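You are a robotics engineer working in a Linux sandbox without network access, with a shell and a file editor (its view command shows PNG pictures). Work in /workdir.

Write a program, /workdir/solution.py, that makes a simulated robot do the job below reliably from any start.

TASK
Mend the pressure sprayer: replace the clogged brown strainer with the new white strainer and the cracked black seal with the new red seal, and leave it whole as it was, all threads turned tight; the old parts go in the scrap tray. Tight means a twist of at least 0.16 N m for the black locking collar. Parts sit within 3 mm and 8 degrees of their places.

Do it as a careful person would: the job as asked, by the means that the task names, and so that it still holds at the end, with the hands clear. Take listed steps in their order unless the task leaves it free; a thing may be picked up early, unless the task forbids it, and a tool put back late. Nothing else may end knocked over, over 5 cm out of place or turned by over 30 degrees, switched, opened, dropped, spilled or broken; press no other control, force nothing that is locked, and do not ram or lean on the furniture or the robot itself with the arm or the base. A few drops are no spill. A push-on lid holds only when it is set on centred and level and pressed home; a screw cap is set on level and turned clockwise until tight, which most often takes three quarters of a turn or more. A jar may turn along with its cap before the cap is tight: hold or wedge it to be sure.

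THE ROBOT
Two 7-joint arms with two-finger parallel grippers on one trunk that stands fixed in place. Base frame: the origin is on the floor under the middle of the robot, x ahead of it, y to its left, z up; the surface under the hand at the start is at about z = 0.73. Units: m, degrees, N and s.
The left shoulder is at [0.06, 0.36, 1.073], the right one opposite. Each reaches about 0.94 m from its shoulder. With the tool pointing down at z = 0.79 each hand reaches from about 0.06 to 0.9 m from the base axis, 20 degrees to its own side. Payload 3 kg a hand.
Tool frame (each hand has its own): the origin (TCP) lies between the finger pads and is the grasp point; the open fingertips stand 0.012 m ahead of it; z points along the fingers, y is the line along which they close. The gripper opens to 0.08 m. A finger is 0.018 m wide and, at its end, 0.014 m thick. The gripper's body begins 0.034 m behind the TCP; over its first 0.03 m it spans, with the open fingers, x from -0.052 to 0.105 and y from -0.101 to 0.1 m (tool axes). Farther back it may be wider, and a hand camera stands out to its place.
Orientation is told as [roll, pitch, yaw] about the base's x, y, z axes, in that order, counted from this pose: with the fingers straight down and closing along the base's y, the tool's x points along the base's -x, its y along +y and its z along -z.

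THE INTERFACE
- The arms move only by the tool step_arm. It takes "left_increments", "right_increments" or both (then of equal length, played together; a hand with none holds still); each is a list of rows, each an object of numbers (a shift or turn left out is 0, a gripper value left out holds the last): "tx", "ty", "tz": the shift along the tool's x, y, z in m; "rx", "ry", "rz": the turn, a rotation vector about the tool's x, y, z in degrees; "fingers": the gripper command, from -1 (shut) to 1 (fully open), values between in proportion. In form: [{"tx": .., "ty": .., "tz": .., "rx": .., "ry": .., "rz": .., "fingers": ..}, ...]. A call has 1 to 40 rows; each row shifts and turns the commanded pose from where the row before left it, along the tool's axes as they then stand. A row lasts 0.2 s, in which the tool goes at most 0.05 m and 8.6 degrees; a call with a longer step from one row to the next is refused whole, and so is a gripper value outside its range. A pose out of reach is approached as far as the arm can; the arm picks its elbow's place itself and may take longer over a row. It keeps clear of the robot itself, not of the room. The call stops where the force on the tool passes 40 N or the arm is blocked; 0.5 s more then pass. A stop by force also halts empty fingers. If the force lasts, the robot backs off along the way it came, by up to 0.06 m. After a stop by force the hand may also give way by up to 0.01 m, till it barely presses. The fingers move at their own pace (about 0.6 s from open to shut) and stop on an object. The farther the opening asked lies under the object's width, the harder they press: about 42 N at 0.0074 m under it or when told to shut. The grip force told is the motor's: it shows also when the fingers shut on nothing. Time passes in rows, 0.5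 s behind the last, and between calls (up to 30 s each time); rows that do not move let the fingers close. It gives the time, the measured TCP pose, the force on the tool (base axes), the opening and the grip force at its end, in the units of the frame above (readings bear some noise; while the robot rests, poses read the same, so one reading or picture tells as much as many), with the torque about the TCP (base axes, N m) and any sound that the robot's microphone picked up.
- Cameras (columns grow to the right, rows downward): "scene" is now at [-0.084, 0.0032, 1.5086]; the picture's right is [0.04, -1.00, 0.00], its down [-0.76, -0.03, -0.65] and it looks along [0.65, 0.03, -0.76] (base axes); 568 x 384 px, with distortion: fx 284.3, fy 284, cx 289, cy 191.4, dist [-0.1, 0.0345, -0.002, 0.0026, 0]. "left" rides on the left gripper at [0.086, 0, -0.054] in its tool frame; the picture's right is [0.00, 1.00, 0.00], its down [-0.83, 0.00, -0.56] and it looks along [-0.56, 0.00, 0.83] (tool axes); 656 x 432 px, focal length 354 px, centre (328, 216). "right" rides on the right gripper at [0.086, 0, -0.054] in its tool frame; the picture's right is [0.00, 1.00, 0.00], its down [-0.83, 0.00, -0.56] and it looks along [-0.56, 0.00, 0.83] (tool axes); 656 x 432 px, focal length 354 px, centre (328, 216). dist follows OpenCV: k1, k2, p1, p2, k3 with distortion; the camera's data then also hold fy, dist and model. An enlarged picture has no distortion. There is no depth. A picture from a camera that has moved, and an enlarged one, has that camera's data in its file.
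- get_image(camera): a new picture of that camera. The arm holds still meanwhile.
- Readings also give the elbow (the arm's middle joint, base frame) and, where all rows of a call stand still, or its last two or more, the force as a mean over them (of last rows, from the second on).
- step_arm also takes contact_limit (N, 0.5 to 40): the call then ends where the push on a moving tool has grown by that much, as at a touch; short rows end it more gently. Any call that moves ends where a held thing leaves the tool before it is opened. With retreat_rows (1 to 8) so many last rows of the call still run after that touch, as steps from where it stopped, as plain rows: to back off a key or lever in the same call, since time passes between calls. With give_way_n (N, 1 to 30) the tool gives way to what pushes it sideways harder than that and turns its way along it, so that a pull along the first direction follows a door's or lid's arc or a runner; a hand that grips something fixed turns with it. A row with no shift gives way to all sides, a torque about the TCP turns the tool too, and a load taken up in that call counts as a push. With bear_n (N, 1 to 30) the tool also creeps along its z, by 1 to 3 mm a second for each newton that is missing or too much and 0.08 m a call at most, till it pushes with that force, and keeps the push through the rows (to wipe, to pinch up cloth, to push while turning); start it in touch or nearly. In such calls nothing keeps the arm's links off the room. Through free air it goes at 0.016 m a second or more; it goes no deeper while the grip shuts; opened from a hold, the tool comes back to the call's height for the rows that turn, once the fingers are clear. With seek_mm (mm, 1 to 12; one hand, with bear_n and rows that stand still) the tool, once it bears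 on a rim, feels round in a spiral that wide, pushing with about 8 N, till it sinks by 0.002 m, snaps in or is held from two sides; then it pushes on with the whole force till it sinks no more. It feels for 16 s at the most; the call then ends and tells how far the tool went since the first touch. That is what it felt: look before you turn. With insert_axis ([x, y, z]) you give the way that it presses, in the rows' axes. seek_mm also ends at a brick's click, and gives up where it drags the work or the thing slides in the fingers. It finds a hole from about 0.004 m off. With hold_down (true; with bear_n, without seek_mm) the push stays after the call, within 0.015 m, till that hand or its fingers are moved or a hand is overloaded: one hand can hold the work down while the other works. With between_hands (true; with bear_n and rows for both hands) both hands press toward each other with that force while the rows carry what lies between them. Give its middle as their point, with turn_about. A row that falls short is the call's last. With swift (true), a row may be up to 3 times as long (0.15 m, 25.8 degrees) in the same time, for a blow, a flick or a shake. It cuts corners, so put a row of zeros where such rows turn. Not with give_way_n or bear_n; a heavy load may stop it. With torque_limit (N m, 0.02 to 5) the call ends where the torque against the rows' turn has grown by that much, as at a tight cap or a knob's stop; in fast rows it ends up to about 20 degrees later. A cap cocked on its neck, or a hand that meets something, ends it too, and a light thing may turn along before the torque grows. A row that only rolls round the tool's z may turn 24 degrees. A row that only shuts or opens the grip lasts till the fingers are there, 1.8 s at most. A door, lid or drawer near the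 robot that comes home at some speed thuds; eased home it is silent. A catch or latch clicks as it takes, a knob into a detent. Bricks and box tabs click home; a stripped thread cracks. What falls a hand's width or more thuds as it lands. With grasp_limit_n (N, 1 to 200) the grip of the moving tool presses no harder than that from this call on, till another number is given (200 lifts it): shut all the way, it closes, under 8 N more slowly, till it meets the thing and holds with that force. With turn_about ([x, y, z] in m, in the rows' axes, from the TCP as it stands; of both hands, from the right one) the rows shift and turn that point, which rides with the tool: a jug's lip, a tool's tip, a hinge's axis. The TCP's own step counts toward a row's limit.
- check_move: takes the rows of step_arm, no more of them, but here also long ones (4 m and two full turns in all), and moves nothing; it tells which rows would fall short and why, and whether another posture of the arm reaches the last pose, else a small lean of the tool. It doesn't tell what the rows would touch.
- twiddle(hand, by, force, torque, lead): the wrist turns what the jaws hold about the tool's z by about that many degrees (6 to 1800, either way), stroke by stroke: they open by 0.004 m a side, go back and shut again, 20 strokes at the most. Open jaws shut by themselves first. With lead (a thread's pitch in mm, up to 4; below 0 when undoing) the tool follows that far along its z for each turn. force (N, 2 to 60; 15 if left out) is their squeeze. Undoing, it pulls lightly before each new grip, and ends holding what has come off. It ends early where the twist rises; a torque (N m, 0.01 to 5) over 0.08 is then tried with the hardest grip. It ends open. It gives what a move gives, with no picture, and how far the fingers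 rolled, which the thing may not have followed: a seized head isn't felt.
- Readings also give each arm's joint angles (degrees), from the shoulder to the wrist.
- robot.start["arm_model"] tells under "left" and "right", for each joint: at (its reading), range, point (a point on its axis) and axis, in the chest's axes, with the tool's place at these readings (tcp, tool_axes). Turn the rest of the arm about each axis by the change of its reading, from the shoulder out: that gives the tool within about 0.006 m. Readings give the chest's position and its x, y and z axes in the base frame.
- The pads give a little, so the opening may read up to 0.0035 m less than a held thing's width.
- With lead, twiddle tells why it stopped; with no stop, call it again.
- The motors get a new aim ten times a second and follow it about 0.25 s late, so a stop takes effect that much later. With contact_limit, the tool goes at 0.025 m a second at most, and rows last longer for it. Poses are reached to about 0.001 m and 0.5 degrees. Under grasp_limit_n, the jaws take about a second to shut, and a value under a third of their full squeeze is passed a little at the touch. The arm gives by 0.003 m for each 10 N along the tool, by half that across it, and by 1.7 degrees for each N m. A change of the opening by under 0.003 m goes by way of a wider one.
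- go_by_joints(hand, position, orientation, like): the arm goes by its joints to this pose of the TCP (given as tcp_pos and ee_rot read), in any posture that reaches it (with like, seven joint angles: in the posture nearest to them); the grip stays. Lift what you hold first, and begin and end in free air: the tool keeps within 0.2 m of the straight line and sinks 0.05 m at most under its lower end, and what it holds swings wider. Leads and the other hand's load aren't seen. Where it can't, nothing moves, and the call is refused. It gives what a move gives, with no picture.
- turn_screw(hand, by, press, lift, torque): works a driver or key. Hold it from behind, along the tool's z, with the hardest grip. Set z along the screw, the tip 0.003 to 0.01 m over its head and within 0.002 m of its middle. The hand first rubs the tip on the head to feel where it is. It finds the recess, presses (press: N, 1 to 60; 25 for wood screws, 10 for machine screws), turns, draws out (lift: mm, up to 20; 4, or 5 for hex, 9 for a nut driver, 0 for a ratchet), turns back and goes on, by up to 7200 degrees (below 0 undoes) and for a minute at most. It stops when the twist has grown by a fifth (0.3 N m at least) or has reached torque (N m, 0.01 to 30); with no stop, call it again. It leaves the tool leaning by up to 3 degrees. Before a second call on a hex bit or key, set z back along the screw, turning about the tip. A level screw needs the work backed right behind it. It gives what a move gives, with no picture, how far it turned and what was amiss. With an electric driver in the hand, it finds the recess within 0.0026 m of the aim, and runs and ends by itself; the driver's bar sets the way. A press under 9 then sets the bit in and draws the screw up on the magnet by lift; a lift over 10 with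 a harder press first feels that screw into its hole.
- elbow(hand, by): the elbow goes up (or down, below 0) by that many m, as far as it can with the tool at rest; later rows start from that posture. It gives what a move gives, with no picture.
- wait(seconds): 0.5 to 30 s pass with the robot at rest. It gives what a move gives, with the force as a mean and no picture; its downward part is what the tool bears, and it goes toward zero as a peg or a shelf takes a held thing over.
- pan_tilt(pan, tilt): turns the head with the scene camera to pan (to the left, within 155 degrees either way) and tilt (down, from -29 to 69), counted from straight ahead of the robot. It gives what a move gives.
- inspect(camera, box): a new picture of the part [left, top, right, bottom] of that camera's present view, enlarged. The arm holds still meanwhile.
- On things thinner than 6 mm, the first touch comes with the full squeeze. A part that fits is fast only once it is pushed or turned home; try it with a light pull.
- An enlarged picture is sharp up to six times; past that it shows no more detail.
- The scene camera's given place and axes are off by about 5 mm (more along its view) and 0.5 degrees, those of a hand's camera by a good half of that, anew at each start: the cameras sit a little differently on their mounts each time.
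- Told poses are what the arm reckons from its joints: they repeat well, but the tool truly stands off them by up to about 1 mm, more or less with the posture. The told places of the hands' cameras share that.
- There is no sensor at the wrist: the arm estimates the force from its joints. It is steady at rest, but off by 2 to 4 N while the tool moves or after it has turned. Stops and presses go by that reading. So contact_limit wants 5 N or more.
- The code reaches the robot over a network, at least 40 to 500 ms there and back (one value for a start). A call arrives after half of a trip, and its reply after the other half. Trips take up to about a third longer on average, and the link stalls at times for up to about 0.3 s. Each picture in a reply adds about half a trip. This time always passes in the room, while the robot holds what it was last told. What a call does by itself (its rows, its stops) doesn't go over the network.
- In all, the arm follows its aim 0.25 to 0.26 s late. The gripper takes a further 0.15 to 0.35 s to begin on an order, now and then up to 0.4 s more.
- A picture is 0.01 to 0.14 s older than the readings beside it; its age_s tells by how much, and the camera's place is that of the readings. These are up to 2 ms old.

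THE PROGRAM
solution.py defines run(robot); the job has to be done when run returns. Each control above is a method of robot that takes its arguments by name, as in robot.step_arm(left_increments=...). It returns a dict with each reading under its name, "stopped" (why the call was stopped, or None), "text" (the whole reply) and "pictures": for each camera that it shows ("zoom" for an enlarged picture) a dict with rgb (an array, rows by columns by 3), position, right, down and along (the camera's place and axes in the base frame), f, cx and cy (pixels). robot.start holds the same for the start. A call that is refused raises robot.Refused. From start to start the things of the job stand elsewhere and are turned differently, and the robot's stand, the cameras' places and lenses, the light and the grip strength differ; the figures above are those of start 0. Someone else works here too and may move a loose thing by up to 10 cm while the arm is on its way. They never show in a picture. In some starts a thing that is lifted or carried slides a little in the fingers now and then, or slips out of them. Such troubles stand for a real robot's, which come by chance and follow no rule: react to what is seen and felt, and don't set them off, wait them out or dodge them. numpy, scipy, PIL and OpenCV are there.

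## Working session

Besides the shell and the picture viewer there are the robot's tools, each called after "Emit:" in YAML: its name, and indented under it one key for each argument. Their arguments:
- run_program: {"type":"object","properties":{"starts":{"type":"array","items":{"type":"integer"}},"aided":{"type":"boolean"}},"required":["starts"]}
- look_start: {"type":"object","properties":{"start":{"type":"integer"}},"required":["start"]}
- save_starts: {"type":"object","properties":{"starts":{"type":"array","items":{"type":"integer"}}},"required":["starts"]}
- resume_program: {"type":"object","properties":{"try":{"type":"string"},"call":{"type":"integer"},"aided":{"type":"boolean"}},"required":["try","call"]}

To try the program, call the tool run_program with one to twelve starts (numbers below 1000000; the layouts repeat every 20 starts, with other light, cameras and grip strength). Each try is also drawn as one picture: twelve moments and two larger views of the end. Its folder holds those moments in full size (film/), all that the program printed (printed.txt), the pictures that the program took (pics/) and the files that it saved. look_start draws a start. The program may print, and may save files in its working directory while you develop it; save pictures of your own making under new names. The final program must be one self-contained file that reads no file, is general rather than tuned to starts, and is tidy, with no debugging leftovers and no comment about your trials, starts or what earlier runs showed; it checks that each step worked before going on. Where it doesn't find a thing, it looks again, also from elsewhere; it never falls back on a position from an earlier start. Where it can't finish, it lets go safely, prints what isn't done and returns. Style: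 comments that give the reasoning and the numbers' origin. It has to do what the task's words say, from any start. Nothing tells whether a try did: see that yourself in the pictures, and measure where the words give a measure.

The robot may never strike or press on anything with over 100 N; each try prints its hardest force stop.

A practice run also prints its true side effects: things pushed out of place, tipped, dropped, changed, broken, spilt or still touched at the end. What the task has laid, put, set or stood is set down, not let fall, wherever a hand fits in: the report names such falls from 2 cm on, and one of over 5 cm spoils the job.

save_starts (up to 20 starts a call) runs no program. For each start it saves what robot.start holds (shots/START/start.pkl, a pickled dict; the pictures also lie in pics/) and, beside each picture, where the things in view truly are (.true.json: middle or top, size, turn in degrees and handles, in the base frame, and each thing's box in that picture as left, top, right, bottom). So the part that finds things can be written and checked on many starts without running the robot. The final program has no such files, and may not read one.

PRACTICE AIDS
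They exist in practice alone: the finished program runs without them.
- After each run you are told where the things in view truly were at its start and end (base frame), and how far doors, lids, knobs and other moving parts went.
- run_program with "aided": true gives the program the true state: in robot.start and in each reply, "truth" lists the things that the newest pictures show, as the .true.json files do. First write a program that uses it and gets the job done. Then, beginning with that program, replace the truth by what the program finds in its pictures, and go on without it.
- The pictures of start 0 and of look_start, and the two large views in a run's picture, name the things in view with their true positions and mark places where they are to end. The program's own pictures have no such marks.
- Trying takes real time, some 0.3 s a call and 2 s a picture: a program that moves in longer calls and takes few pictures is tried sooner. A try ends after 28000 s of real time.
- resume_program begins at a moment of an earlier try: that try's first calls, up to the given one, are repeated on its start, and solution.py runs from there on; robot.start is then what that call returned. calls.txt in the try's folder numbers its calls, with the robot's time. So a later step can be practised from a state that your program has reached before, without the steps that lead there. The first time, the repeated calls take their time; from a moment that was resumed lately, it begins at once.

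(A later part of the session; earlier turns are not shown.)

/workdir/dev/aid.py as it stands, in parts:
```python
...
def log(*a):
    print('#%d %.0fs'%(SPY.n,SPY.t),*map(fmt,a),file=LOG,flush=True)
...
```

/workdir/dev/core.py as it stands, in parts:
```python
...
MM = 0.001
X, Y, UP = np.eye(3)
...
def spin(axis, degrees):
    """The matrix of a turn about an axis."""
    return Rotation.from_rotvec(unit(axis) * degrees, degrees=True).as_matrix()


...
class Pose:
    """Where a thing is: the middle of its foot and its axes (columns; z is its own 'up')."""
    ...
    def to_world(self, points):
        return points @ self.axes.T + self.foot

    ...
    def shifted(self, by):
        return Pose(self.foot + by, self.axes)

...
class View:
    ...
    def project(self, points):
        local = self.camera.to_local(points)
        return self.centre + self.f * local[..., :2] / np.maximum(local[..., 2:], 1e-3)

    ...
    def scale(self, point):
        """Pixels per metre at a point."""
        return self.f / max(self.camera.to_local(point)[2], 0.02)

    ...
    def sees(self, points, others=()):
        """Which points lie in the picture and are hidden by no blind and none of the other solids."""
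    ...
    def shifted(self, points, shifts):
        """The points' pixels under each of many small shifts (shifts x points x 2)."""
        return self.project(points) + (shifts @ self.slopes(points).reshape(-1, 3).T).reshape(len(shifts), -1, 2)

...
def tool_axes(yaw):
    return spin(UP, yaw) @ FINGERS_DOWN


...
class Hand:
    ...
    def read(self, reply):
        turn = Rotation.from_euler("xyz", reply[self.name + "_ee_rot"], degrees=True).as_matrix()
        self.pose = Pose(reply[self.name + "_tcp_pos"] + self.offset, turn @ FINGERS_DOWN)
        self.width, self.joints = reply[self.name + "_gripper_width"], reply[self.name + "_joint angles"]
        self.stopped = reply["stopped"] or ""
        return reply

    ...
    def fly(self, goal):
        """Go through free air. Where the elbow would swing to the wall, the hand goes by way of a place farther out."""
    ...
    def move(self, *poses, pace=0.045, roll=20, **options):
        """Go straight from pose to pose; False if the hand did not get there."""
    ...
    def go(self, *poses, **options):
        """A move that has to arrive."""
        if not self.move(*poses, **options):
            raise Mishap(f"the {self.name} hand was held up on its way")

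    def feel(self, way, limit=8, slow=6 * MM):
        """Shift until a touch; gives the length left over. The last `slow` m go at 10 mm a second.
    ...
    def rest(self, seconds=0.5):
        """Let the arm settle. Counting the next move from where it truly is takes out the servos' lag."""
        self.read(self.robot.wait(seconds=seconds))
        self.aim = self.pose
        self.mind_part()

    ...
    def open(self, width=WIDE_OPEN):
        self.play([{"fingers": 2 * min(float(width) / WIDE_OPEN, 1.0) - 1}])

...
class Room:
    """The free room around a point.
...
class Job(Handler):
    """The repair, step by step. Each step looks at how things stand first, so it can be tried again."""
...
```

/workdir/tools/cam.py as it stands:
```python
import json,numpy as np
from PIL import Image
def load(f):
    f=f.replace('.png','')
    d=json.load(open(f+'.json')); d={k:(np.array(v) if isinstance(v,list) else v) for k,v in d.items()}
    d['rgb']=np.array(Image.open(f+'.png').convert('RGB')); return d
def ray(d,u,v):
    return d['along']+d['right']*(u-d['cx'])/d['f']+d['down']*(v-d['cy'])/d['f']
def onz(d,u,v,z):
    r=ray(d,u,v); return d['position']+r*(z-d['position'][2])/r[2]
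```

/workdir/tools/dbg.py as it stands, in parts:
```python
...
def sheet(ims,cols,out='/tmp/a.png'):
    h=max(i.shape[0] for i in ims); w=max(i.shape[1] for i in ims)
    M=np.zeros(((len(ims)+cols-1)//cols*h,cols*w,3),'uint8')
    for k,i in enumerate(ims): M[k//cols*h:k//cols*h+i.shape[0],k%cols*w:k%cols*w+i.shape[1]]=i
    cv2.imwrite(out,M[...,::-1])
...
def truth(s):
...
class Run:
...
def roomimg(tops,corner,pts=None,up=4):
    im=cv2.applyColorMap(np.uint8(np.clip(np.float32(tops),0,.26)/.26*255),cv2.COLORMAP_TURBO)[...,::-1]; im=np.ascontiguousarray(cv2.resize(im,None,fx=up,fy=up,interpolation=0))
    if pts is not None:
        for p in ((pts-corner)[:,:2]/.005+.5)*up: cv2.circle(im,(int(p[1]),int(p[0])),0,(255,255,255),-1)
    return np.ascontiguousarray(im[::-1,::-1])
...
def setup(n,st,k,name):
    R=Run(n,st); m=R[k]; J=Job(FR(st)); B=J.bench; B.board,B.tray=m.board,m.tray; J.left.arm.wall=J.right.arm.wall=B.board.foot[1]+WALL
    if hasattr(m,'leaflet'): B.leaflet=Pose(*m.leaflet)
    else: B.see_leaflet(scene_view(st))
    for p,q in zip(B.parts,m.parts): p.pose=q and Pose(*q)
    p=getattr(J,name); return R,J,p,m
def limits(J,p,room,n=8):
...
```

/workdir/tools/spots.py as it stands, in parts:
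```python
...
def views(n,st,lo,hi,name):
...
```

```bash
cd /workdir && sed -n 1,58p src/b_shapes.py; ./py - <<'EOF'
from dbg import *
ims=[]
for st,P in ((91,[0.379, 0.058, 0.744]),(95,[0.566, 0.008, 0.744]),(88,[0.467, 0.058, 0.761]),(98,[0.405, 0.218, 0.852])):
    R=Run(25,st); P=np.array(P); seen={}
    for k,r in enumerate(R.R):
        if r['who']=='recognise' and r['part'] in('old seal','collar') and r['n']>R.R[-1].get('n',0)-250:
            seen.setdefault(r['views'][0]['seq'],k)
    V=[R[k].views[0] for k in seen.values()]; V=[v for v in V if v.sees(P[None])[0]]
    print(st,len(V))
    for v in V[::max(1,len(V)//5)][:5]:
        c=v.project(P); h=.06*v.scale(P); M=np.array([[2*h/200,0,c[0]-h],[0,2*h/200,c[1]-h]])
        ims.append((255*(cv2.warpAffine(v.rgb.astype('float32'),M,(200,200),flags=cv2.WARP_INVERSE_MAP|1)/255).clip(0,1)**.6).astype('uint8'))
    while len(ims)%5: ims.append(np.zeros((200,200,3),'uint8'))
sheet(ims,5)
EOF
```

```text
# ---------------------------------------------------------------------------- the things
# Shapes as measured on enlarged pictures, with the 46 mm of the flanges for a scale.

NECK = Turned([(0, -20), (23, -20), (23, 0), (20.5, 0), (19.5, -1.5), (19.5, -19), (0, -19)], faint=(1, 5))
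TANK = Turned([(0, -176), (44, -176), (44, -30), (23, -20), (23, 0), (19.5, 0), (19.5, -170), (0, -170)])
STRAINER = Turned([(0, 0), (16.7, 0), (18.5, 1.6), (18.5, 75), (23, 75), (23, 85), (17.5, 85), (16.5, 84),
                   (16.5, 2), (0, 2)], faint=(3, 8))
SEAL = Turned([(14, 0), (16, 0), (16, 4), (23, 4), (23, 12), (15, 12), (14, 11)], faint=(2,))
PUMP_TOP = [(13.6, 99), (5, 99), (5, 106), (14, 106), (15.5, 107.4), (15.5, 123), (12.6, 126), (0, 126)]
PUMP = Turned([(0, 0), (11.5, 0), (13.5, 2), (13.5, 78), (23, 78), (23, 81), (13.6, 81)] + PUMP_TOP,
              faint=(3, 6, 8, 9, 10))
COLLAR = Turned([(24.5, 0), (28.4, 0), (28.4, 37.2), (16.6, 37.2), (16.6, 32), (24.5, 32)], faint=(4, 5))
# The tight collar with the pump that stands out of it.
HEAD = Turned([(0, 0), (28.4, 0), (28.4, 37.2), (16.6, 37.2), (16.6, 32), (13.6, 32)]
              + [(r, z - 49.1) for r, z in PUMP_TOP], faint=(4, 5, 7, 8, 9))
HEAD_SEAT = -10.9 * MM          # its foot against the neck's rim
PITCH = 4 * MM                  # of the collar's thread
THREAD = 10 * MM                # its length: two and a half turns

# The repair board, counted from the point of its top under the tank's axis.
NECK_HEIGHT = 176 * MM
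BOARD_THICKNESS = 8 * MM
BOARD_CORNERS = np.array([(-160, -310, 0), (140, -310, 0), (140, 310, 0), (-160, 310, 0)])
BOARD = Frame(list(zip(BOARD_CORNERS, np.roll(BOARD_CORNERS, 1, axis=0))), 10 * MM)
STAND = Turned([(0, 0), (18, 0), (18, 45), (15, 45), (15, 1), (0, 1)], faint=(4,))      # the tube for the pump
STAND_PLACE = np.array([75, 175, 0]) * MM
# Boxes (low and high corner): the tank, a low ring and the tank's corner stops; then its handle and wand.
FIXTURES = np.array([[(-46, -46, 0), (46, 46, 140)], [(53, -197, 0), (97, -153, 16)]]
                    + [[(x, y, 0), (x + 24, y + 24, 22)] for x in (-54, 30) for y in (-54, 30)]) * MM
OVERHANGS = np.array([[(-10, -93, 42), (10, -46, 146)], [(-8, 46, 108), (8, 108, 156)]]) * MM
# A fallen part may come to lie on the handle, the wand or the neck.
PERCHES = np.array([(0, -60, 140), (0, 60, 140), (0, 0, 186)]) * MM
WALL = -0.69                    # the room's wall, to the right of the table
TALLEST = 0.26                  # over the board: the leaflet's top; nothing on the table is higher

# The leaflet, an A3 card that leans back by 27 degrees, from the middle of its lower edge.
LEAFLET_CORNERS = np.array([(0, -210, 0), (0, 210, 0), (135, 210, 265), (135, -210, 265)])
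LEAFLET = Frame(list(zip(LEAFLET_CORNERS, np.roll(LEAFLET_CORNERS, 1, axis=0))), 10 * MM)
LEAFLET_EDGES = np.linspace(LEAFLET_CORNERS[[0, 3]], LEAFLET_CORNERS[[1, 2]], 120, axis=1)      # lower and upper
LEAFLET_FACE = np.linspace(*LEAFLET_EDGES, 60).reshape(-1, 3) * MM

# The scrap tray, from the middle of its underside: the straight parts of its rim, its floor and walls.
TRAY = Frame([[(-72, s * y, 30), (72, s * y, 30)] for s in (-1, 1) for y in (57, 60)]
             + [[(s * x, -47, 30), (s * x, 47, 30)] for s in (-1, 1) for x in (82, 85)], 4 * MM)
TRAY_BOXES = np.array([[(-85, -60, 0), (85, 60, 4)], [(-85, -60, 0), (85, -55, 30)], [(-85, 55, 0), (85, 60, 30)],
                       [(-85, -60, 0), (-80, 60, 30)], [(80, -60, 0), (85, 60, 30)]]) * MM

# Colours as ranges of log(red / green), log(green / blue) and log(brightness), each less the
# board's own value in the same camera; that takes out the light and the camera's cast.
COLOURS = {"board": ((-0.05, 0.05), (-0.08, 0.1), (-1.6, 0.4)),
           "table": ((0.18, 0.36), (0.0, 0.24), (-2.5, -0.5)),
           "red": ((0.55, 3), (-0.2, 0.6), (-2.5, 1)),
           "yellow": ((0.05, 0.45), (0.55, 4), (-2.5, 1)),
           "brown": ((0.3, 0.6), (0.27, 0.7), (-2.5, 0.4)),
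           "black": ((0.03, 0.2), (-0.15, 0.2), (-3, 0.4)),
           "white": ((0.04, 0.2), (-0.12, 0.12), (-0.6, 1.5))}


91 6
95 9
88 13
98 13
```

View /tmp/a.png

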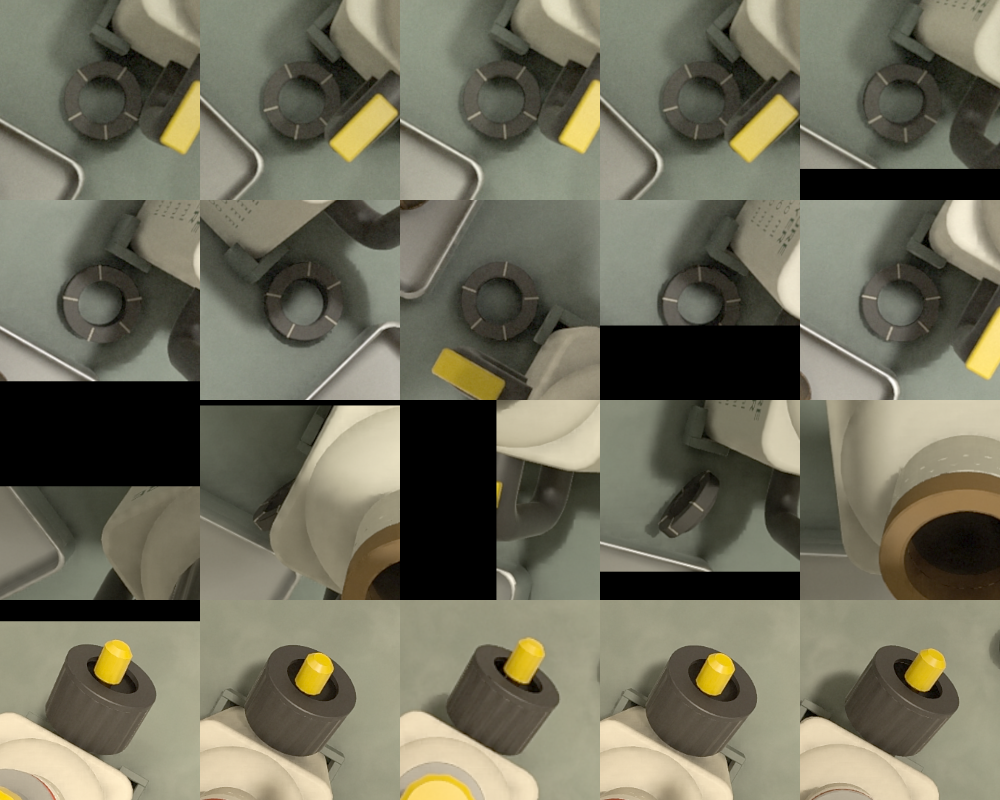

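```bash
cd /workdir && grep -E "shown old seal|look_for" runs/025_start91/log.txt | grep -E "\[-2[0-9.]+ -(7|8)[0-9]\." | head -8 | cut -c1-150;  grep -E "shown old seal|look_for" runs/025_start95/log.txt | grep -E "\[-[34][0-9.]+ -(7|8)[0-9]\." | head -8 | cut -c1-150; grep -E "shown collar|look_for" runs/025_start98/log.txt | grep -E "err \[-?[0-9]\.[0-9] -?[0-9]\." | tail -4 | cut -c1-150; sed -n '/^class View/,/^def recognise/p' src/c_vision.py
```

```text
#196 290s    rec r56 shown old seal NO 0.53 sc 0.36 0.42 tint 0.98 [-25.4 -81.5 -164.1] tilt 173.10 err [0.5 0.5 0.5] ttilt 0
#196 290s    rec r58 shown old seal NO 0.45 sc 0.32 0.37 tint 0.78 [-23.8 -85.5 -158.6] tilt 20.32 err [0.8 -1.3 17.6] ttilt 0
#196 290s    rec r60 shown old seal NO 0.50 sc 0.37 0.38 tint 0.82 [-26.0 -81.6 -156.2] tilt 159.27 err [-0.2 -1.0 8.8] ttilt 0
#313 510s    rec r140 shown old seal NO 0.54 sc 0.43 0.45 tint 0.98 [-26.7 -81.7 -165.6] tilt 175.13 err [-0.2 0.7 -1.0] ttilt 0
#313 510s    rec r141 shown old seal NO 0.71 sc 0.46 0.42 tint 0.96 [-26.1 -81.7 -179.2] tilt 1.44 err [-0.2 0.9 -2.7] ttilt 0
#313 510s    rec r144 shown old seal NO 0.71 sc 0.38 0.47 tint 0.96 [-26.2 -81.6 -178.7] tilt 1.79 err [-0.2 0.9 -2.1] ttilt 0
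#313 510s    rec r145 shown old seal NO 0.34 sc 0.31 0.30 tint 0.73 [-26.9 -81.9 -154.6] tilt 144.73 err [-1.3 -2.6 11.1] ttilt 0
#928 1445s    rec r383 shown old seal NO 0.63 sc 0.43 0.44 tint 0.96 [-26.1 -80.9 -164.4] tilt 178.73 err [0.0 1.7 0.1] ttilt 0
#193 313s    rec r57 shown old seal NO 0.60 sc 0.32 0.40 tint 0.98 [-39.2 -82.4 -164.0] tilt 177.83 err [-0.0 -0.8 -0.6] ttilt 0
#193 313s    rec r58 shown old seal OK 0.74 sc 0.51 0.41 tint 0.96 [-39.0 -82.6 -180.3] tilt 1.19 err [0.0 -0.9 -4.9] ttilt 0
#196 319s    rec r60 shown old seal NO 0.80 sc 0.43 0.37 tint 0.94 [-34.4 -85.3 -183.9] tilt 1.35 err [4.4 -3.7 -8.5] ttilt 0
#199 325s    rec r62 shown old seal NO 0.60 sc 0.35 0.24 tint 0.95 [-38.8 -82.9 -172.7] tilt 1.76 err [0.4 -1.2 2.8] ttilt 0
#202 329s    rec r64 shown old seal NO 0.66 sc 0.40 0.38 tint 0.90 [-39.5 -81.0 -176.6] tilt 2.57 err [-0.3 0.6 -1.2] ttilt 0
#248 439s    rec r83 shown old seal NO 0.32 sc 0.26 0.27 tint 0.58 [-40.4 -85.5 -154.2] tilt 45.38 err [-3.0 -7.8 19.5] ttilt 0
#251 443s    rec r94 shown old seal NO 0.37 sc 0.29 0.27 tint 0.70 [-39.1 -86.0 -162.4] tilt 38.60 err [-3.2 -6.5 11.7] ttilt 0
#257 455s    rec r105 shown old seal NO 0.50 sc 0.32 0.36 tint 0.90 [-36.7 -85.3 -160.2] tilt 24.28 err [0.3 -2.1 14.7] ttilt 0
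#627 1233s    rec r352 shown collar NO 0.29 sc 0.24 0.24 tint 0.65 [-17.9 80.5 -7.9] tilt 91.57 err [0.4 -0.9 53.6] ttilt 53
#694 1407s    rec r450 shown collar NO 0.33 sc 0.26 0.23 tint 0.64 [-17.9 80.7 -4.6] tilt 90.28 err [0.5 -0.3 57.4] ttilt 53
#800 1684s    rec r579 shown collar NO 0.32 sc 0.30 0.32 tint 0.65 [-9.4 75.2 -7.5] tilt 87.63 err [9.2 -3.8 55.4] ttilt 53
#823 1735s    rec r632 shown collar NO 0.28 sc 0.28 0.21 tint 0.78 [-2.8 77.3 1.6] tilt 169.90 err [-1.5 2.3 45.3] ttilt 53
class View:
    """A picture without distortion, with its camera (axes: right, down, along).

    `blinds` are boxes (pose, low corner, high corner) that block the sight, such as the fingers.
    `green` is the board's colour in this camera.
    """

    def __init__(self, picture, camera=None, blinds=(), green=USUAL_GREEN):
        self.rgb = picture["rgb"]
        self.green = np.array(green, float)
        self.camera = camera or camera_of(picture)
        self.f = picture["f"]
        self.centre = np.array([picture["cx"], picture["cy"]]) - 0.5    # told from the pixels' corners
        self.blinds = list(blinds)
        # In logarithms an edge is as strong in the shade as in the light; the offset tames the grain.
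        self.smooth = cv2.GaussianBlur(self.rgb.astype(np.float32), (0, 0), 0.8)
        self.log = np.log(self.smooth + 14)
        self.grains, self.masks = {}, {}

    def project(self, points):
        local = self.camera.to_local(points)
        return self.centre + self.f * local[..., :2] / np.maximum(local[..., 2:], 1e-3)

    def slopes(self, points):
        """How each point's pixel moves with the point (n x 2 x 3)."""
        local, axes = self.camera.to_local(points), self.camera.axes.T
        depth = local[:, 2, None, None]
        return self.f / depth * (axes[:2] - local[:, :2, None] / depth * axes[2])

    def scale(self, point):
        """Pixels per metre at a point."""
        return self.f / max(self.camera.to_local(point)[2], 0.02)

    def on_plane(self, pixels, z):
        rays = np.c_[(np.atleast_2d(pixels) - self.centre) / self.f, np.ones(len(np.atleast_2d(pixels)))]
        rays = rays @ self.camera.axes.T
        return self.camera.foot + rays * (z - self.camera.foot[2]) / np.minimum(rays[:, 2:], -1e-3)

    def sees(self, points, others=()):
        """Which points lie in the picture and are hidden by no blind and none of the other solids."""
        pixels, (rows, columns) = self.project(points), self.rgb.shape[:2]
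        seen = np.all((pixels > 2) & (pixels < [columns - 3, rows - 3]), axis=1)
        for pose, low, high in self.blinds:
            eye = pose.to_local(self.camera.foot)
            way = pose.to_local(points) - eye + 1e-12
            near, far = (low - eye) / way, (high - eye) / way
            enter, leave = np.minimum(near, far).max(axis=1), np.maximum(near, far).min(axis=1)
            seen &= ~((enter < leave) & (enter < 1) & (leave > 0))
        for shape, pose in others:
            seen &= ~shape.hides(pose.to_local(points), pose.to_local(self.camera.foot))
        return seen

    def outline(self, shape, pose, others=()):
        """A shape's visible edges: points, pixels and the edges' normals in the picture."""
        points, directions = shape.edges(pose.to_local(self.camera.foot))
        points, directions = pose.to_world(points), directions @ pose.axes.T
        seen = self.sees(points, others)
        points, directions = points[seen], directions[seen]
        along = unit(np.einsum("nij,nj->ni", self.slopes(points), directions))
        return points, self.project(points), along[:, ::-1] * [1, -1]

    def mask(self, colour):
        """1 where the picture has one of the COLOURS, else 0."""
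        if colour not in self.masks:
            image = np.log((cv2.GaussianBlur(self.smooth, (0, 0), 1) + 4) / (self.green + 4))
            values = np.dstack([image[..., 0] - image[..., 1], image[..., 1] - image[..., 2], image.mean(axis=2)])
            low, high = np.transpose(COLOURS[colour])
            self.masks[colour] = np.float32(((values > low) & (values < high)).all(axis=2))
        return self.masks[colour]

    def bare(self):
        """1 where the picture shows bare board or table; the seam between them and specks are closed."""
        mask = np.maximum(self.mask("board"), self.mask("table"))
        mask = cv2.morphologyEx(cv2.medianBlur(mask, 3), cv2.MORPH_OPEN, np.ones((5, 5)))
        return cv2.morphologyEx(mask, cv2.MORPH_CLOSE, np.ones((5, 5)))

    def tinted(self, part, pose, others=()):
        """The points of a part's coloured surface that are in sight."""
        points = pose.to_world(part.tint[~part.shape.hides(part.tint, pose.to_local(self.camera.foot))])
        return points[self.sees(points, others)]

    def shifted(self, points, shifts):
        """The points' pixels under each of many small shifts (shifts x points x 2)."""
        return self.project(points) + (shifts @ self.slopes(points).reshape(-1, 3).T).reshape(len(shifts), -1, 2)

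    def grain(self, blur):
        """The edges' directions as (cos, sin) of twice their angle, near 1 in length at any clear edge."""
        blur = 2 ** (round(2 * np.log2(max(blur, 0.7))) / 2)
        if blur not in self.grains:
            image = cv2.GaussianBlur(self.log, (0, 0), 0.6 * blur)
            gx, gy = (cv2.Sobel(image, cv2.CV_32F, i, 1 - i) / 8 for i in (1, 0))
            xx, yy, xy = (gx * gx).mean(2), (gy * gy).mean(2), (gx * gy).mean(2)
            floor = (0.03 / np.hypot(0.6 * blur, 1)) ** 2      # a step of some 8 % counts half
            self.grains[blur] = np.float32(np.dstack([xx - yy, 2 * xy]) / (xx + yy + floor)[..., None])
        return self.grains[blur]

    def nearest_edges(self, pixels, normals, reach):
        """How far along each normal the picture's edge lies (pixels), and how clear it is (0..1)."""
        reach = max(reach, 1.5)
        steps = np.arange(-np.ceil(2 * reach) - 3, np.ceil(2 * reach) + 4) / 2
        line = pixels[:, None] + steps[:, None] * normals[:, None]
        beside = normals[:, None, ::-1] * [1, -1]
        strips = np.array([sample(self.smooth, line + k * beside) for k in (-2, 0, 2)])
        strips /= strips.mean(axis=(0, 2), keepdims=True) + 14      # logarithms would draw edges to their dark side
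        profile = strips.mean(axis=0)
        slope = np.sqrt(((profile[:, 2:] - profile[:, :-2]) ** 2).mean(axis=2))
        askew = np.sqrt(((strips[2] - strips[0])[:, 2:-2] ** 2).mean(axis=2)) / 4
        before, peak, after, steps = slope[:, :-2], slope[:, 1:-1], slope[:, 2:], steps[2:-2]
        clear = peak ** 2 / (peak ** 2 + 0.02 ** 2 + (2 * askew) ** 2)
        clear *= (peak >= before) & (peak > after)
        best = np.argmax(clear * peak ** 0.3 * np.exp(-(steps / reach) ** 2), axis=1)
        before, peak, after, clear = (a[np.arange(len(a)), best] for a in (before, peak, after, clear))
        fine = 0.25 * (after - before) / np.maximum(2 * peak - before - after, 1e-9)
        return steps[best] + np.clip(fine, -0.5, 0.5), clear


def match(views, shape, pose, shifts, blur, others=()):
    """For each shift of a pose, how well the shape's edges run with the pictures' (0: chance, 1: all)."""
    total, count = np.zeros(len(shifts)), 20            # few edges in sight prove little
    for view in views:
        points, pixels, normals = view.outline(shape, pose, others)
        if len(points):
            # One point in each 4 mm of the picture, or a rim seen edge-on would count many times over.
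            scale = view.scale(points[0])
            _, spread = np.unique(np.round(pixels / (4 * MM * scale)) @ [1, 1e4], return_index=True)
            points, (nx, ny) = points[spread], normals[spread].T
            grain = sample(view.grain(blur * scale), view.shifted(points, shifts))
            total += grain.reshape(len(shifts), -1) @ np.c_[nx * nx - ny * ny, 2 * nx * ny].ravel()
            count += len(points)
    return total / count


def lattice(reach, step):
    """Shifts that fill a box of the given half sizes."""
    lines = [np.arange(-int(r / step), int(r / step) + 1) * step for r in reach]
    return np.stack(np.meshgrid(*lines, indexing="ij"), axis=-1).reshape(-1, 3)


def best_first(found):
    """Items that begin with a score, the highest first."""
    return sorted(found, key=lambda item: -item[0])


def best_match(views, shape, poses, shifts, blur, others=()):
    """The best of all the poses with all the shifts, as (score, pose)."""
    found = []
    for pose in poses:
        scores = match(views, shape, pose, shifts, blur, others)
        found.append((scores.max(), pose.shifted(shifts[scores.argmax()])))
    return best_first(found)[0]


class Fit:
    """A shape's pose refined on the edges of one or more pictures.

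    `shift` (m) and `turn` (degrees) tell how far the pose may be off along and about each of the
    `axes`; they hold it where the pictures leave it open. `share` is the part of the expected edges
    that was found, and `weight` the inverse covariance of the place.
    """

    def __init__(self, views, shape, pose, shift, turn, others=(), reach=2 * MM, axes=np.eye(3), grade=0.2 * MM):
        spread = np.r_[np.broadcast_to(shift, 3), np.radians(np.broadcast_to(turn, 3))]
        both = np.kron(np.eye(2), axes)
        prior = both @ np.diag(1 / np.maximum(spread, 1e-6) ** 2) @ both.T
        moved = np.zeros(6)
        for width in np.r_[np.geomspace(reach, 2.5 * grade, 6), [2.5 * grade] * 2]:
            middle = pose.to_world(shape.middle)
            normal, pull, found, self.count = prior.copy(), -prior @ moved, 0.0, 0
            for view in views:
                points, pixels, normals = view.outline(shape, pose, others)
                if not len(points):
                    continue
                scale = view.scale(middle)
                misses, clear = view.nearest_edges(pixels, normals, width * scale)
                rows = np.einsum("ni,nij->nj", normals, view.slopes(points))
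                rows = np.c_[rows, np.cross(points - middle, rows)]
                noise = np.hypot(0.3, grade * scale)
                # Neighbouring edge points err together, so each counts as a quarter of a reading.
                weights = clear / (1 + (misses / max(0.5 * width * scale, 0.7)) ** 2) ** 2 / (4 * noise ** 2)
                normal += rows.T @ (rows * weights[:, None])
                pull += rows.T @ (weights * misses)
                found += np.sum((clear > 0.4) & (np.abs(misses) < 2 * noise))
                self.count += len(points)
            step = np.linalg.solve(normal, pull)
            moved += step
            pose = pose.turned(Rotation.from_rotvec(step[3:]).as_matrix(), middle).shifted(step[:3])
        self.pose, self.share = pose, found / max(self.count, 40)
        self.score = match(views, shape, pose, np.zeros((1, 3)), 3 * grade, others)[0]
        self.weight = np.linalg.inv(np.linalg.inv(normal)[:3, :3])


def tint_share(views, part, pose, others=()):
    """The share of a part's coloured surface that shows its colour; a half if none of it is in sight."""
    shown = [sample(view.mask(part.colour), view.project(view.tinted(part, pose, others))) for view in views]
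    return np.concatenate(shown + [[0, 1]]).mean()


def leanings(pose, about, degrees):
    """A pose, and the same leant to eight sides by each of the angles."""
    first, second = across(pose.up)
    sides = [np.cos(a) * first + np.sin(a) * second for a in np.arange(8) * np.pi / 4]
    return [pose] + [pose.turned(spin(side, lean), about) for lean in degrees for side in sides]


def recognise(views, part, guess, reach, leans, others=(), either_end=False, least=0.35):
```

```bash
cd /workdir && cat > /tmp/sh.py <<'EOF'
import sys,re,collections,glob,numpy as np
D=collections.defaultdict(list)
for f in glob.glob('/workdir/runs/02[02345]_*/log.txt'):
  for l in open(f):
    m=re.search(r'shown (.*?) (OK|NO) ([\d.]+) sc (.*?) tint ([\d.]+).*?tilt ([\d.]+)(?: err \[(.*?)\])?',l)
    if not m: continue
    e=np.array(m[7].split(),float) if m[7] else np.ones(3)*999
    lab='true' if np.hypot(*e[:2])<6 and abs(e[2])<10 else 'near' if np.hypot(*e[:2])<35 else 'false'
    D[m[1],lab].append((float(m[3]),max(map(float,m[4].split())),float(m[5])))
for k in sorted(D):
    a=np.array(D[k]); sh,sc,t=a.T; base=(sh>.45)&(t>.4)
    print(k,len(a),'now',(base&(sc>.5)).sum(),*['| %.2f:%d'%(tt,(base&((sc>.5)|(sc>.35)&(t>tt))).sum()) for tt in (.7,.8,.85,.9)])
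EOF
python3 /tmp/sh.py
```

```text
('collar', 'false') 421 now 0 | 0.70:28 | 0.80:22 | 0.85:18 | 0.90:17
('collar', 'near') 62 now 0 | 0.70:17 | 0.80:15 | 0.85:15 | 0.90:14
('collar', 'true') 96 now 96 | 0.70:96 | 0.80:96 | 0.85:96 | 0.90:96
('new seal', 'false') 4 now 0 | 0.70:0 | 0.80:0 | 0.85:0 | 0.90:0
('new seal', 'near') 15 now 9 | 0.70:10 | 0.80:9 | 0.85:9 | 0.90:9
('new seal', 'true') 150 now 137 | 0.70:141 | 0.80:139 | 0.85:137 | 0.90:137
('new strainer', 'false') 15 now 0 | 0.70:0 | 0.80:0 | 0.85:0 | 0.90:0
('new strainer', 'near') 3 now 1 | 0.70:1 | 0.80:1 | 0.85:1 | 0.90:1
('new strainer', 'true') 129 now 129 | 0.70:129 | 0.80:129 | 0.85:129 | 0.90:129
('old seal', 'false') 1145 now 81 | 0.70:168 | 0.80:150 | 0.85:138 | 0.90:127
('old seal', 'near') 92 now 0 | 0.70:11 | 0.80:10 | 0.85:3 | 0.90:1
('old seal', 'true') 92 now 23 | 0.70:79 | 0.80:76 | 0.85:71 | 0.90:68
('old strainer', 'false') 6 now 0 | 0.70:0 | 0.80:0 | 0.85:0 | 0.90:0
('old strainer', 'true') 20 now 20 | 0.70:20 | 0.80:20 | 0.85:20 | 0.90:20
('pump', 'false') 32 now 0 | 0.70:0 | 0.80:0 | 0.85:0 | 0.90:0
('pump', 'near') 9 now 8 | 0.70:8 | 0.80:8 | 0.85:8 | 0.90:8
('pump', 'true') 150 now 146 | 0.70:148 | 0.80:148 | 0.85:148 | 0.90:147
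```

```bash
cd /workdir && for s in 87 88 99; do grep "NONE" runs/025_start$s/log.txt | tail -1; done; ./py - <<'EOF'
from dbg import *
import re
ims=[]
for st,name in ((87,'pump'),(88,'new_seal'),(99,'new_strainer')):
    k=int(re.findall(r'choose r(\d+) \w+ NONE',open(f'runs/025_start{st}/log.txt').read())[-1])
    R,J,p,m=setup(25,st,k,name); B=J.bench; J.setbacks=3
    mid=p.pose.to_world(p.shape.middle); room=Room(B,m.views,mid,p)
    print(st,(mid-B.board.foot)/MM,p.pose.up); limits(J,p,room,5)
    v=m.views[0]; c=v.project(mid); h=.17*v.scale(mid); M=np.array([[2*h/330,0,c[0]-h],[0,2*h/330,c[1]-h]])
    ims.append(((255*(cv2.warpAffine(v.rgb.astype('float32'),M,(330,330),flags=cv2.WARP_INVERSE_MAP|1)/255).clip(0,1)**.7).astype('uint8'),cv2.resize(roomimg(room.tops,room.corner,p.pose.to_world(p.skin)),(330,330))))
sheet([i[0] for i in ims]+[i[1] for i in ims],3)
EOF
```

```text
#696 957s    choose r234 right NONE
#854 1275s    choose r405 right NONE
#425 694s    choose r135 right NONE
87 [79.24 42.93 19.19] [ 0.41 -0.9   0.12]
12.0 cost 25.5 [  -7.   18. -209.] pt [-32.  87. -60.] world [ 55. -57. 115.] ['f28+', 'x'] None
9.7 cost 26.4 [  31.   30. -225.] pt [  32. -102. -110.] world [244.  -5.  96.] ['x', 'x'] None
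8.1 cost 15.3 [  24.   23. -225.] pt [-23.  73. -34.] world [ 49. -56.  69.] ['x', 'x'] None
7.5 cost 39.3 [  35.   11. -196.] pt [-52.  22. -52.] world [ 54. -44.  88.] ['f38+', 'f39+'] None
5.5 cost 15.6 [  33.   15. -219.] pt [-11.  52.  -6.] world [ 60. -40.  25.] ['x', 'f35+'] None
88 [ 39.44 -82.79   4.38] [ 0.  0. -1.]
-17.1 cost 26.7 [  0.  -0. 101.] pt [-52.   7. -52.] world [ 22. -33.  66.] ['x', 'f35+'] None
-17.1 cost 31.7 [  0.  -0. 101.] pt [-52.   7. -52.] world [ 22. -33.  66.] ['x', 'f35+'] None
-17.4 cost 26.7 [   0.   -0. -244.] pt [-52.  -7. -52.] world [ 23. -33.  66.] ['x', 'f35+'] None
-17.4 cost 31.7 [   0.   -0. -244.] pt [-52.  -7. -52.] world [ 23. -33.  66.] ['x', 'f35+'] None
-20.7 cost 26.7 [  0.  -0. -94.] pt [  48.  -48. -110.] world [ -5. -32. 124.] ['f-9-', 'x'] None
99 [ 179.61 -126.72   11.56] [ 0.05 -1.    0.04]
1.7 cost 30.9 [ -24.  -22. -227.] pt [ 10. -54.  12.] world [227. -65.  12.] ['x', 'f-28-'] None
0.8 cost 29.1 [-16. -15. -47.] pt [-10.  54.  12.] world [226. -65.   9.] ['f-11-', 'f-13-'] None
0.8 cost 29.1 [ -16.  -15. -227.] pt [ 10. -54.  12.] world [226. -65.   9.] ['x', 'f-13-'] None
-0.9 cost 22.8 [-15. -22. -69.] pt [-10.  44.  12.] world [ 224. -116.   26.] ['f-24-', 'x'] None
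-0.9 cost 22.8 [ -15.  -22. -249.] pt [ 10. -44.  12.] world [ 224. -116.   26.] ['x', 'f-8-'] None
```

View /tmp/a.png

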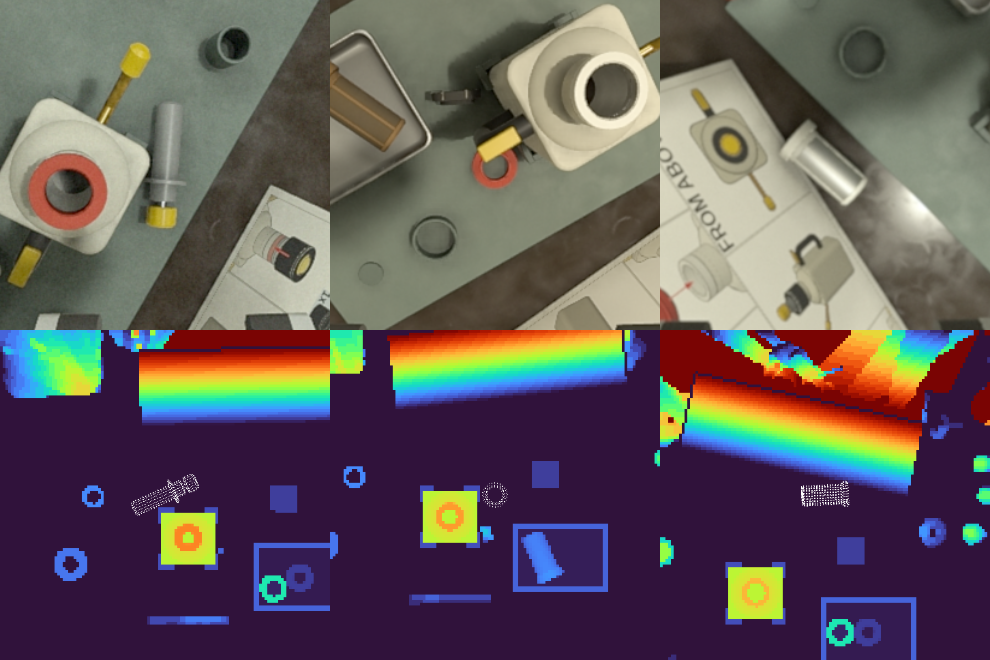

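```bash
cd /workdir
cat > dev/exp_drag.py <<'EOF'


def _run(robot):
    J=Job(robot); h=J.right
    def where(n='new red seal'):
        robot.get_image(camera='scene'); t=SPY.T[n]; return np.array(t['centre']),t.get('tilt')
    def drag(lean,side,dire,force,n='new red seal',top=6*MM,r=18.5*MM):
        c,t=where(n); out=spin(UP,side)@X; way=spin(UP,dire)@X
        axes=tool_axes(side+180)@spin(Y,-lean)
        if axes[:,2]@out>0: axes=tool_axes(side+180)@spin(Y,lean)
        tips=np.array([[9,0,12],[-9,0,12]])*MM@axes.T; tip=tips[tips[:,2].argmin()] if lean else tips.mean(0)
        pose=Pose(c+UP*top+r*out-tip,axes)
        h.fly(pose.shifted(UP*.2)); h.open(0); h.go(pose.shifted(UP*.015))
        left=h.feel(-UP*.02,limit=6); p0=h.pose.foot
        ok=h.move(h.aim.shifted(way*.025),pace=4*MM,**({'bear_n':force} if force else {}))
        F=SPY.last['right_ft_force']; d=h.pose.foot-p0; h.rest(); h.go(h.aim.shifted(UP*.2)); h.fly(h.home)
        c2,t2=where(n); print(n,'lean',lean,'side',side,'dir',dire,'N',force,ok,'left %.1f'%(left/MM),'hand',(d/MM).round(),'part',((c2-c)/MM).round(),t2,F)
    J.left.fly(J.left.home); h.fly(h.home)
    drag(0,180,270,6); drag(30,270,270,6); drag(30,270,90,0); drag(40,270,180,4)
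EOF
./mk dev/exp_drag.py; ./py - <<'EOF'
from dbg import *
for s in (0,3,6,7,9,10,16,17):
    T=truth(s); N=np.array(T['black locking collar']['centre'])
    print(s,[((np.array(T[k]['centre'])-N)[:2]/MM).round() for k in ('new red seal','new white strainer')])
EOF
```

```text
2100 /workdir/solution.py
0 [array([  72., -300.]), array([ 110., -132.])]
3 [array([ 138., -182.]), array([  43., -246.])]
6 [array([  38., -309.]), array([ 137., -277.])]
7 [array([  49., -272.]), array([ 153., -358.])]
9 [array([  40., -304.]), array([134., -75.])]
10 [array([  93., -297.]), array([ 110., -148.])]
16 [array([ 124., -247.]), array([ 129., -141.])]
17 [array([ 132., -279.]), array([  27., -192.])]
```

```bash
cd /workdir && sed -i 's/^    drag(0,180,270,6).*/    drag(0,90,270,6); drag(30,90,90,6); drag(30,90,270,0); drag(45,90,90,4); drag(30,90,270,6,r=0); drag(30,90,90,6,r=5*MM)/' dev/exp_drag.py && ./mk dev/exp_drag.py
```

```text
2100 /workdir/solution.py
```

Emit:
run_program:
  starts: [7]
  aided: true

```text
start 7: the program crashed; ended at 26 s after 14 calls; force stops 0; side effects: none; picture: runs/026_start7/film.png
truly, at the start (base frame, m): new white strainer middle [0.708, -0.218, 0.751], turned -145.0 degrees; new red seal middle [0.604, -0.132, 0.744], turned 47.0 degrees; yellow-handled air pump middle [0.555, 0.14, 0.917], turned -90.0 degrees; black locking collar middle [0.555, 0.14, 0.922], turned -90.0 degrees; scrap tray top [0.483, -0.065, 0.742], turned -90.0 degrees; white spray button middle [0.662, -0.255, 0.839], slid to -0.0 (shut 0.0, open 0.005); white spray head middle [0.662, -0.255, 0.807], turned 69.0 degrees; pressure sprayer tank middle [0.555, 0.147, 0.826], turned -90.0 degrees; pink spray button middle [0.734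, -0.286, 0.837], slid to -0.0 (shut 0.0, open 0.005); pink spray head middle [0.734, -0.286, 0.805], turned -144.0 degrees; white-topped spray bottle middle [0.662, -0.255, 0.777], turned 69.0 degrees; scrap tray middle [0.483, -0.065, 0.753], turned -90.0 degrees; dip tube of the white head middle [0.662, -0.251, 0.756], turned to -0.1 degrees (shut -32.0, open 32.0); purple spray button middle [0.789, -0.273, 0.837], slid to -0.0 (shut 0.0, open 0.005); purple spray head middle [0.789, -0.273, 0.805], turned -30.0 degrees; pink-topped spray bottle middle [0.734, -0.286, 0.776], turned -144.0 degrees
truly, at the end (base frame, m): new white strainer middle [0.708, -0.218, 0.751], turned -145.0 degrees; new red seal middle [0.605, -0.141, 0.744], turned 47.0 degrees; yellow-handled air pump middle [0.555, 0.14, 0.917], turned -90.0 degrees; black locking collar middle [0.555, 0.14, 0.922], turned -90.0 degrees; scrap tray top [0.483, -0.065, 0.742], turned -90.0 degrees
truly, parts that move: white spray button slides from 0 (shut) to 5 (open) mm: -0 at the start, -0 to -0 on the way, -0 at the end; pink spray button slides from 0 (shut) to 5 (open) mm: -0 at the start, -0 to -0 on the way, -0 at the end; dip tube of the white head turns from -32 (shut) to 32 (open) degrees: -0.1 at the start, -0.1 to -0.1 on the way, -0.1 at the end; purple spray button slides from 0 (shut) to 5 (open) mm: -0 at the start, -0 to -0 on the way, -0 at the end; dip tube of the pink head turns from -32 (shut) to 32 (open) degrees: -0 at the start, -0 to -0 on the way, -0 at the end; dip tube of the purple head turns from -32 (shut) to 32 (open) degrees: -0.1 at the start, -0.1 to -0.1 on the way, -0.1 at the end
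new red seal lean 0 side 90 dir 270 N 6 True left 5.1 hand [ -0. -23.   0.] part [ 1. -9.  0.] 0 [-0.8, 6.2, 5.1]
Traceback (most recent call last):
  File "solution.py", line 2068, in run
    try: _run(spy)
         ~~~~^^^^^
  File "solution.py", line 2100, in _run
    drag(0,90,270,6); drag(30,90,90,6); drag(30,90,270,0); drag(45,90,90,4); drag(30,90,270,6,r=0); drag(30,90,90,6,r=5*MM)
                      ~~~~^^^^^^^^^^^^
  File "solution.py", line 2094, in drag
    h.fly(pose.shifted(UP*.2)); h.open(0); h.go(pose.shifted(UP*.015))
    ~~~~~^^^^^^^^^^^^^^^^^^^^^
  File "solution.py", line 779, in fly
    self.move_joints(goal)
    ~~~~~~~~~~~~~~~~^^^^^^
  File "solution.py", line 785, in move_joints
    raise Mishap(f"the {self.name} arm does not reach that far")
<run_path>.Mishap: the right arm does not reach that far
```

```bash
cd /workdir && python3 - <<'EOF'
s=open('dev/exp_drag.py').read()
s=s.replace("r=18.5*MM):","r=0,roll=0):").replace("        tips=np.array([[9,0,12],[-9,0,12]])*MM@axes.T;","        axes=axes@spin(X,roll); tips=np.array([[x,y*bool(roll),12] for x in (9,-9) for y in (14,-14)])*MM@axes.T;")
s=s.replace("h.feel(-UP*.02,limit=6)","h.feel(-UP*.024,limit=6)")
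s=s[:s.index("    drag(0,90,270")]+"    drag(30,180,90,6); drag(30,180,270,6,roll=20); drag(30,180,0,6); drag(30,180,180,6); drag(30,180,90,0,roll=20); drag(30,180,270,0,roll=20,r=5*MM)\n"
open('dev/exp_drag.py','w').write(s)
EOF
./mk dev/exp_drag.py
```

```text
2100 /workdir/solution.py
```

Emit:
run_program:
  starts: [7]
  aided: true

```text
start 7: the program ran to its end; ended at 103 s after 68 calls; force stops 1, the hardest at 40 N; side effects: sprayer seal is still touched; picture: runs/027_start7/film.png
truly, at the start (base frame, m): new white strainer middle [0.708, -0.218, 0.751], turned -145.0 degrees; new red seal middle [0.604, -0.132, 0.744], turned 47.0 degrees; yellow-handled air pump middle [0.555, 0.14, 0.917], turned -90.0 degrees; black locking collar middle [0.555, 0.14, 0.922], turned -90.0 degrees; scrap tray top [0.483, -0.065, 0.742], turned -90.0 degrees; white spray button middle [0.662, -0.255, 0.839], slid to -0.0 (shut 0.0, open 0.005); white spray head middle [0.662, -0.255, 0.807], turned 69.0 degrees; pressure sprayer tank middle [0.555, 0.147, 0.826], turned -90.0 degrees; pink spray button middle [0.734, -0.286, 0.837], slid to -0.0 (shut 0.0, open 0.005); pink spray head middle [0.734, -0.286, 0.805], turned -144.0 degrees; white-topped spray bottle middle [0.662, -0.255, 0.777], turned 69.0 degrees; scrap tray middle [0.483, -0.065, 0.753], turned -90.0 degrees; dip tube of the white head middle [0.662, -0.251, 0.756], turned to -0.1 degrees (shut -32.0, open 32.0); purple spray button middle [0.789, -0.273, 0.837], slid to -0.0 (shut 0.0, open 0.005); purple spray head middle [0.789, -0.273, 0.805], turned -30.0 degrees; pink-topped spray bottle middle [0.734, -0.286, 0.776], turned -144.0 degrees
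truly, at the end (base frame, m): new white strainer middle [0.708, -0.218, 0.751], turned -145.0 degrees; new red seal middle [0.327, -0.377, 1.149], turned 105.0 degrees; yellow-handled air pump middle [0.555, 0.14, 0.917], turned -90.0 degrees; black locking collar middle [0.555, 0.14, 0.922], turned -90.0 degrees; scrap tray top [0.483, -0.065, 0.742], turned -90.0 degrees
truly, parts that move: white spray button slides from 0 (shut) to 5 (open) mm: -0 at the start, -0 to -0 on the way, -0 at the end; pink spray button slides from 0 (shut) to 5 (open) mm: -0 at the start, -0 to -0 on the way, -0 at the end; dip tube of the white head turns from -32 (shut) to 32 (open) degrees: -0.1 at the start, -0.1 to -0.1 on the way, -0.1 at the end; purple spray button slides from 0 (shut) to 5 (open) mm: -0 at the start, -0 to -0 on the way, -0 at the end; dip tube of the pink head turns from -32 (shut) to 32 (open) degrees: -0 at the start, -0 to -0 on the way, -0 at the end; dip tube of the purple head turns from -32 (shut) to 32 (open) degrees: -0.1 at the start, -0.1 to -0.1 on the way, -0.1 at the end
new red seal lean 30 side 180 dir 90 N 6 False left 5.2 hand [0. 2. 0.] part [  -8. -172.   -8.] 0 [0.9, 0.8, 0.7]
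new red seal lean 30 side 180 dir 270 N 6 True left 4.4 hand [ -0. -26.   1.] part [  0. -12.   0.] 0 [-2.2, 2.1, 5.0]
new red seal lean 30 side 180 dir 0 N 6 True left 5.4 hand [25.  0.  2.] part [21.  0.  0.] 0 [-3.1, 0.5, 3.3]
new red seal lean 30 side 180 dir 180 N 6 True left 5.6 hand [-15.   0.  -2.] part [-291.  -60.  413.] 31 [10.7, -0.6, 12.7]
new red seal lean 30 side 180 dir 90 N 0 True left 0.6 hand [ 1. 25. -1.] part [1. 0. 0.] 31 [1.9, -0.2, -1.8]
new red seal lean 30 side 180 dir 270 N 0 True left -0.3 hand [ -1. -25.   1.] part [ 0. -1.  0.] 31 [0.8, 2.3, -1.7]
```

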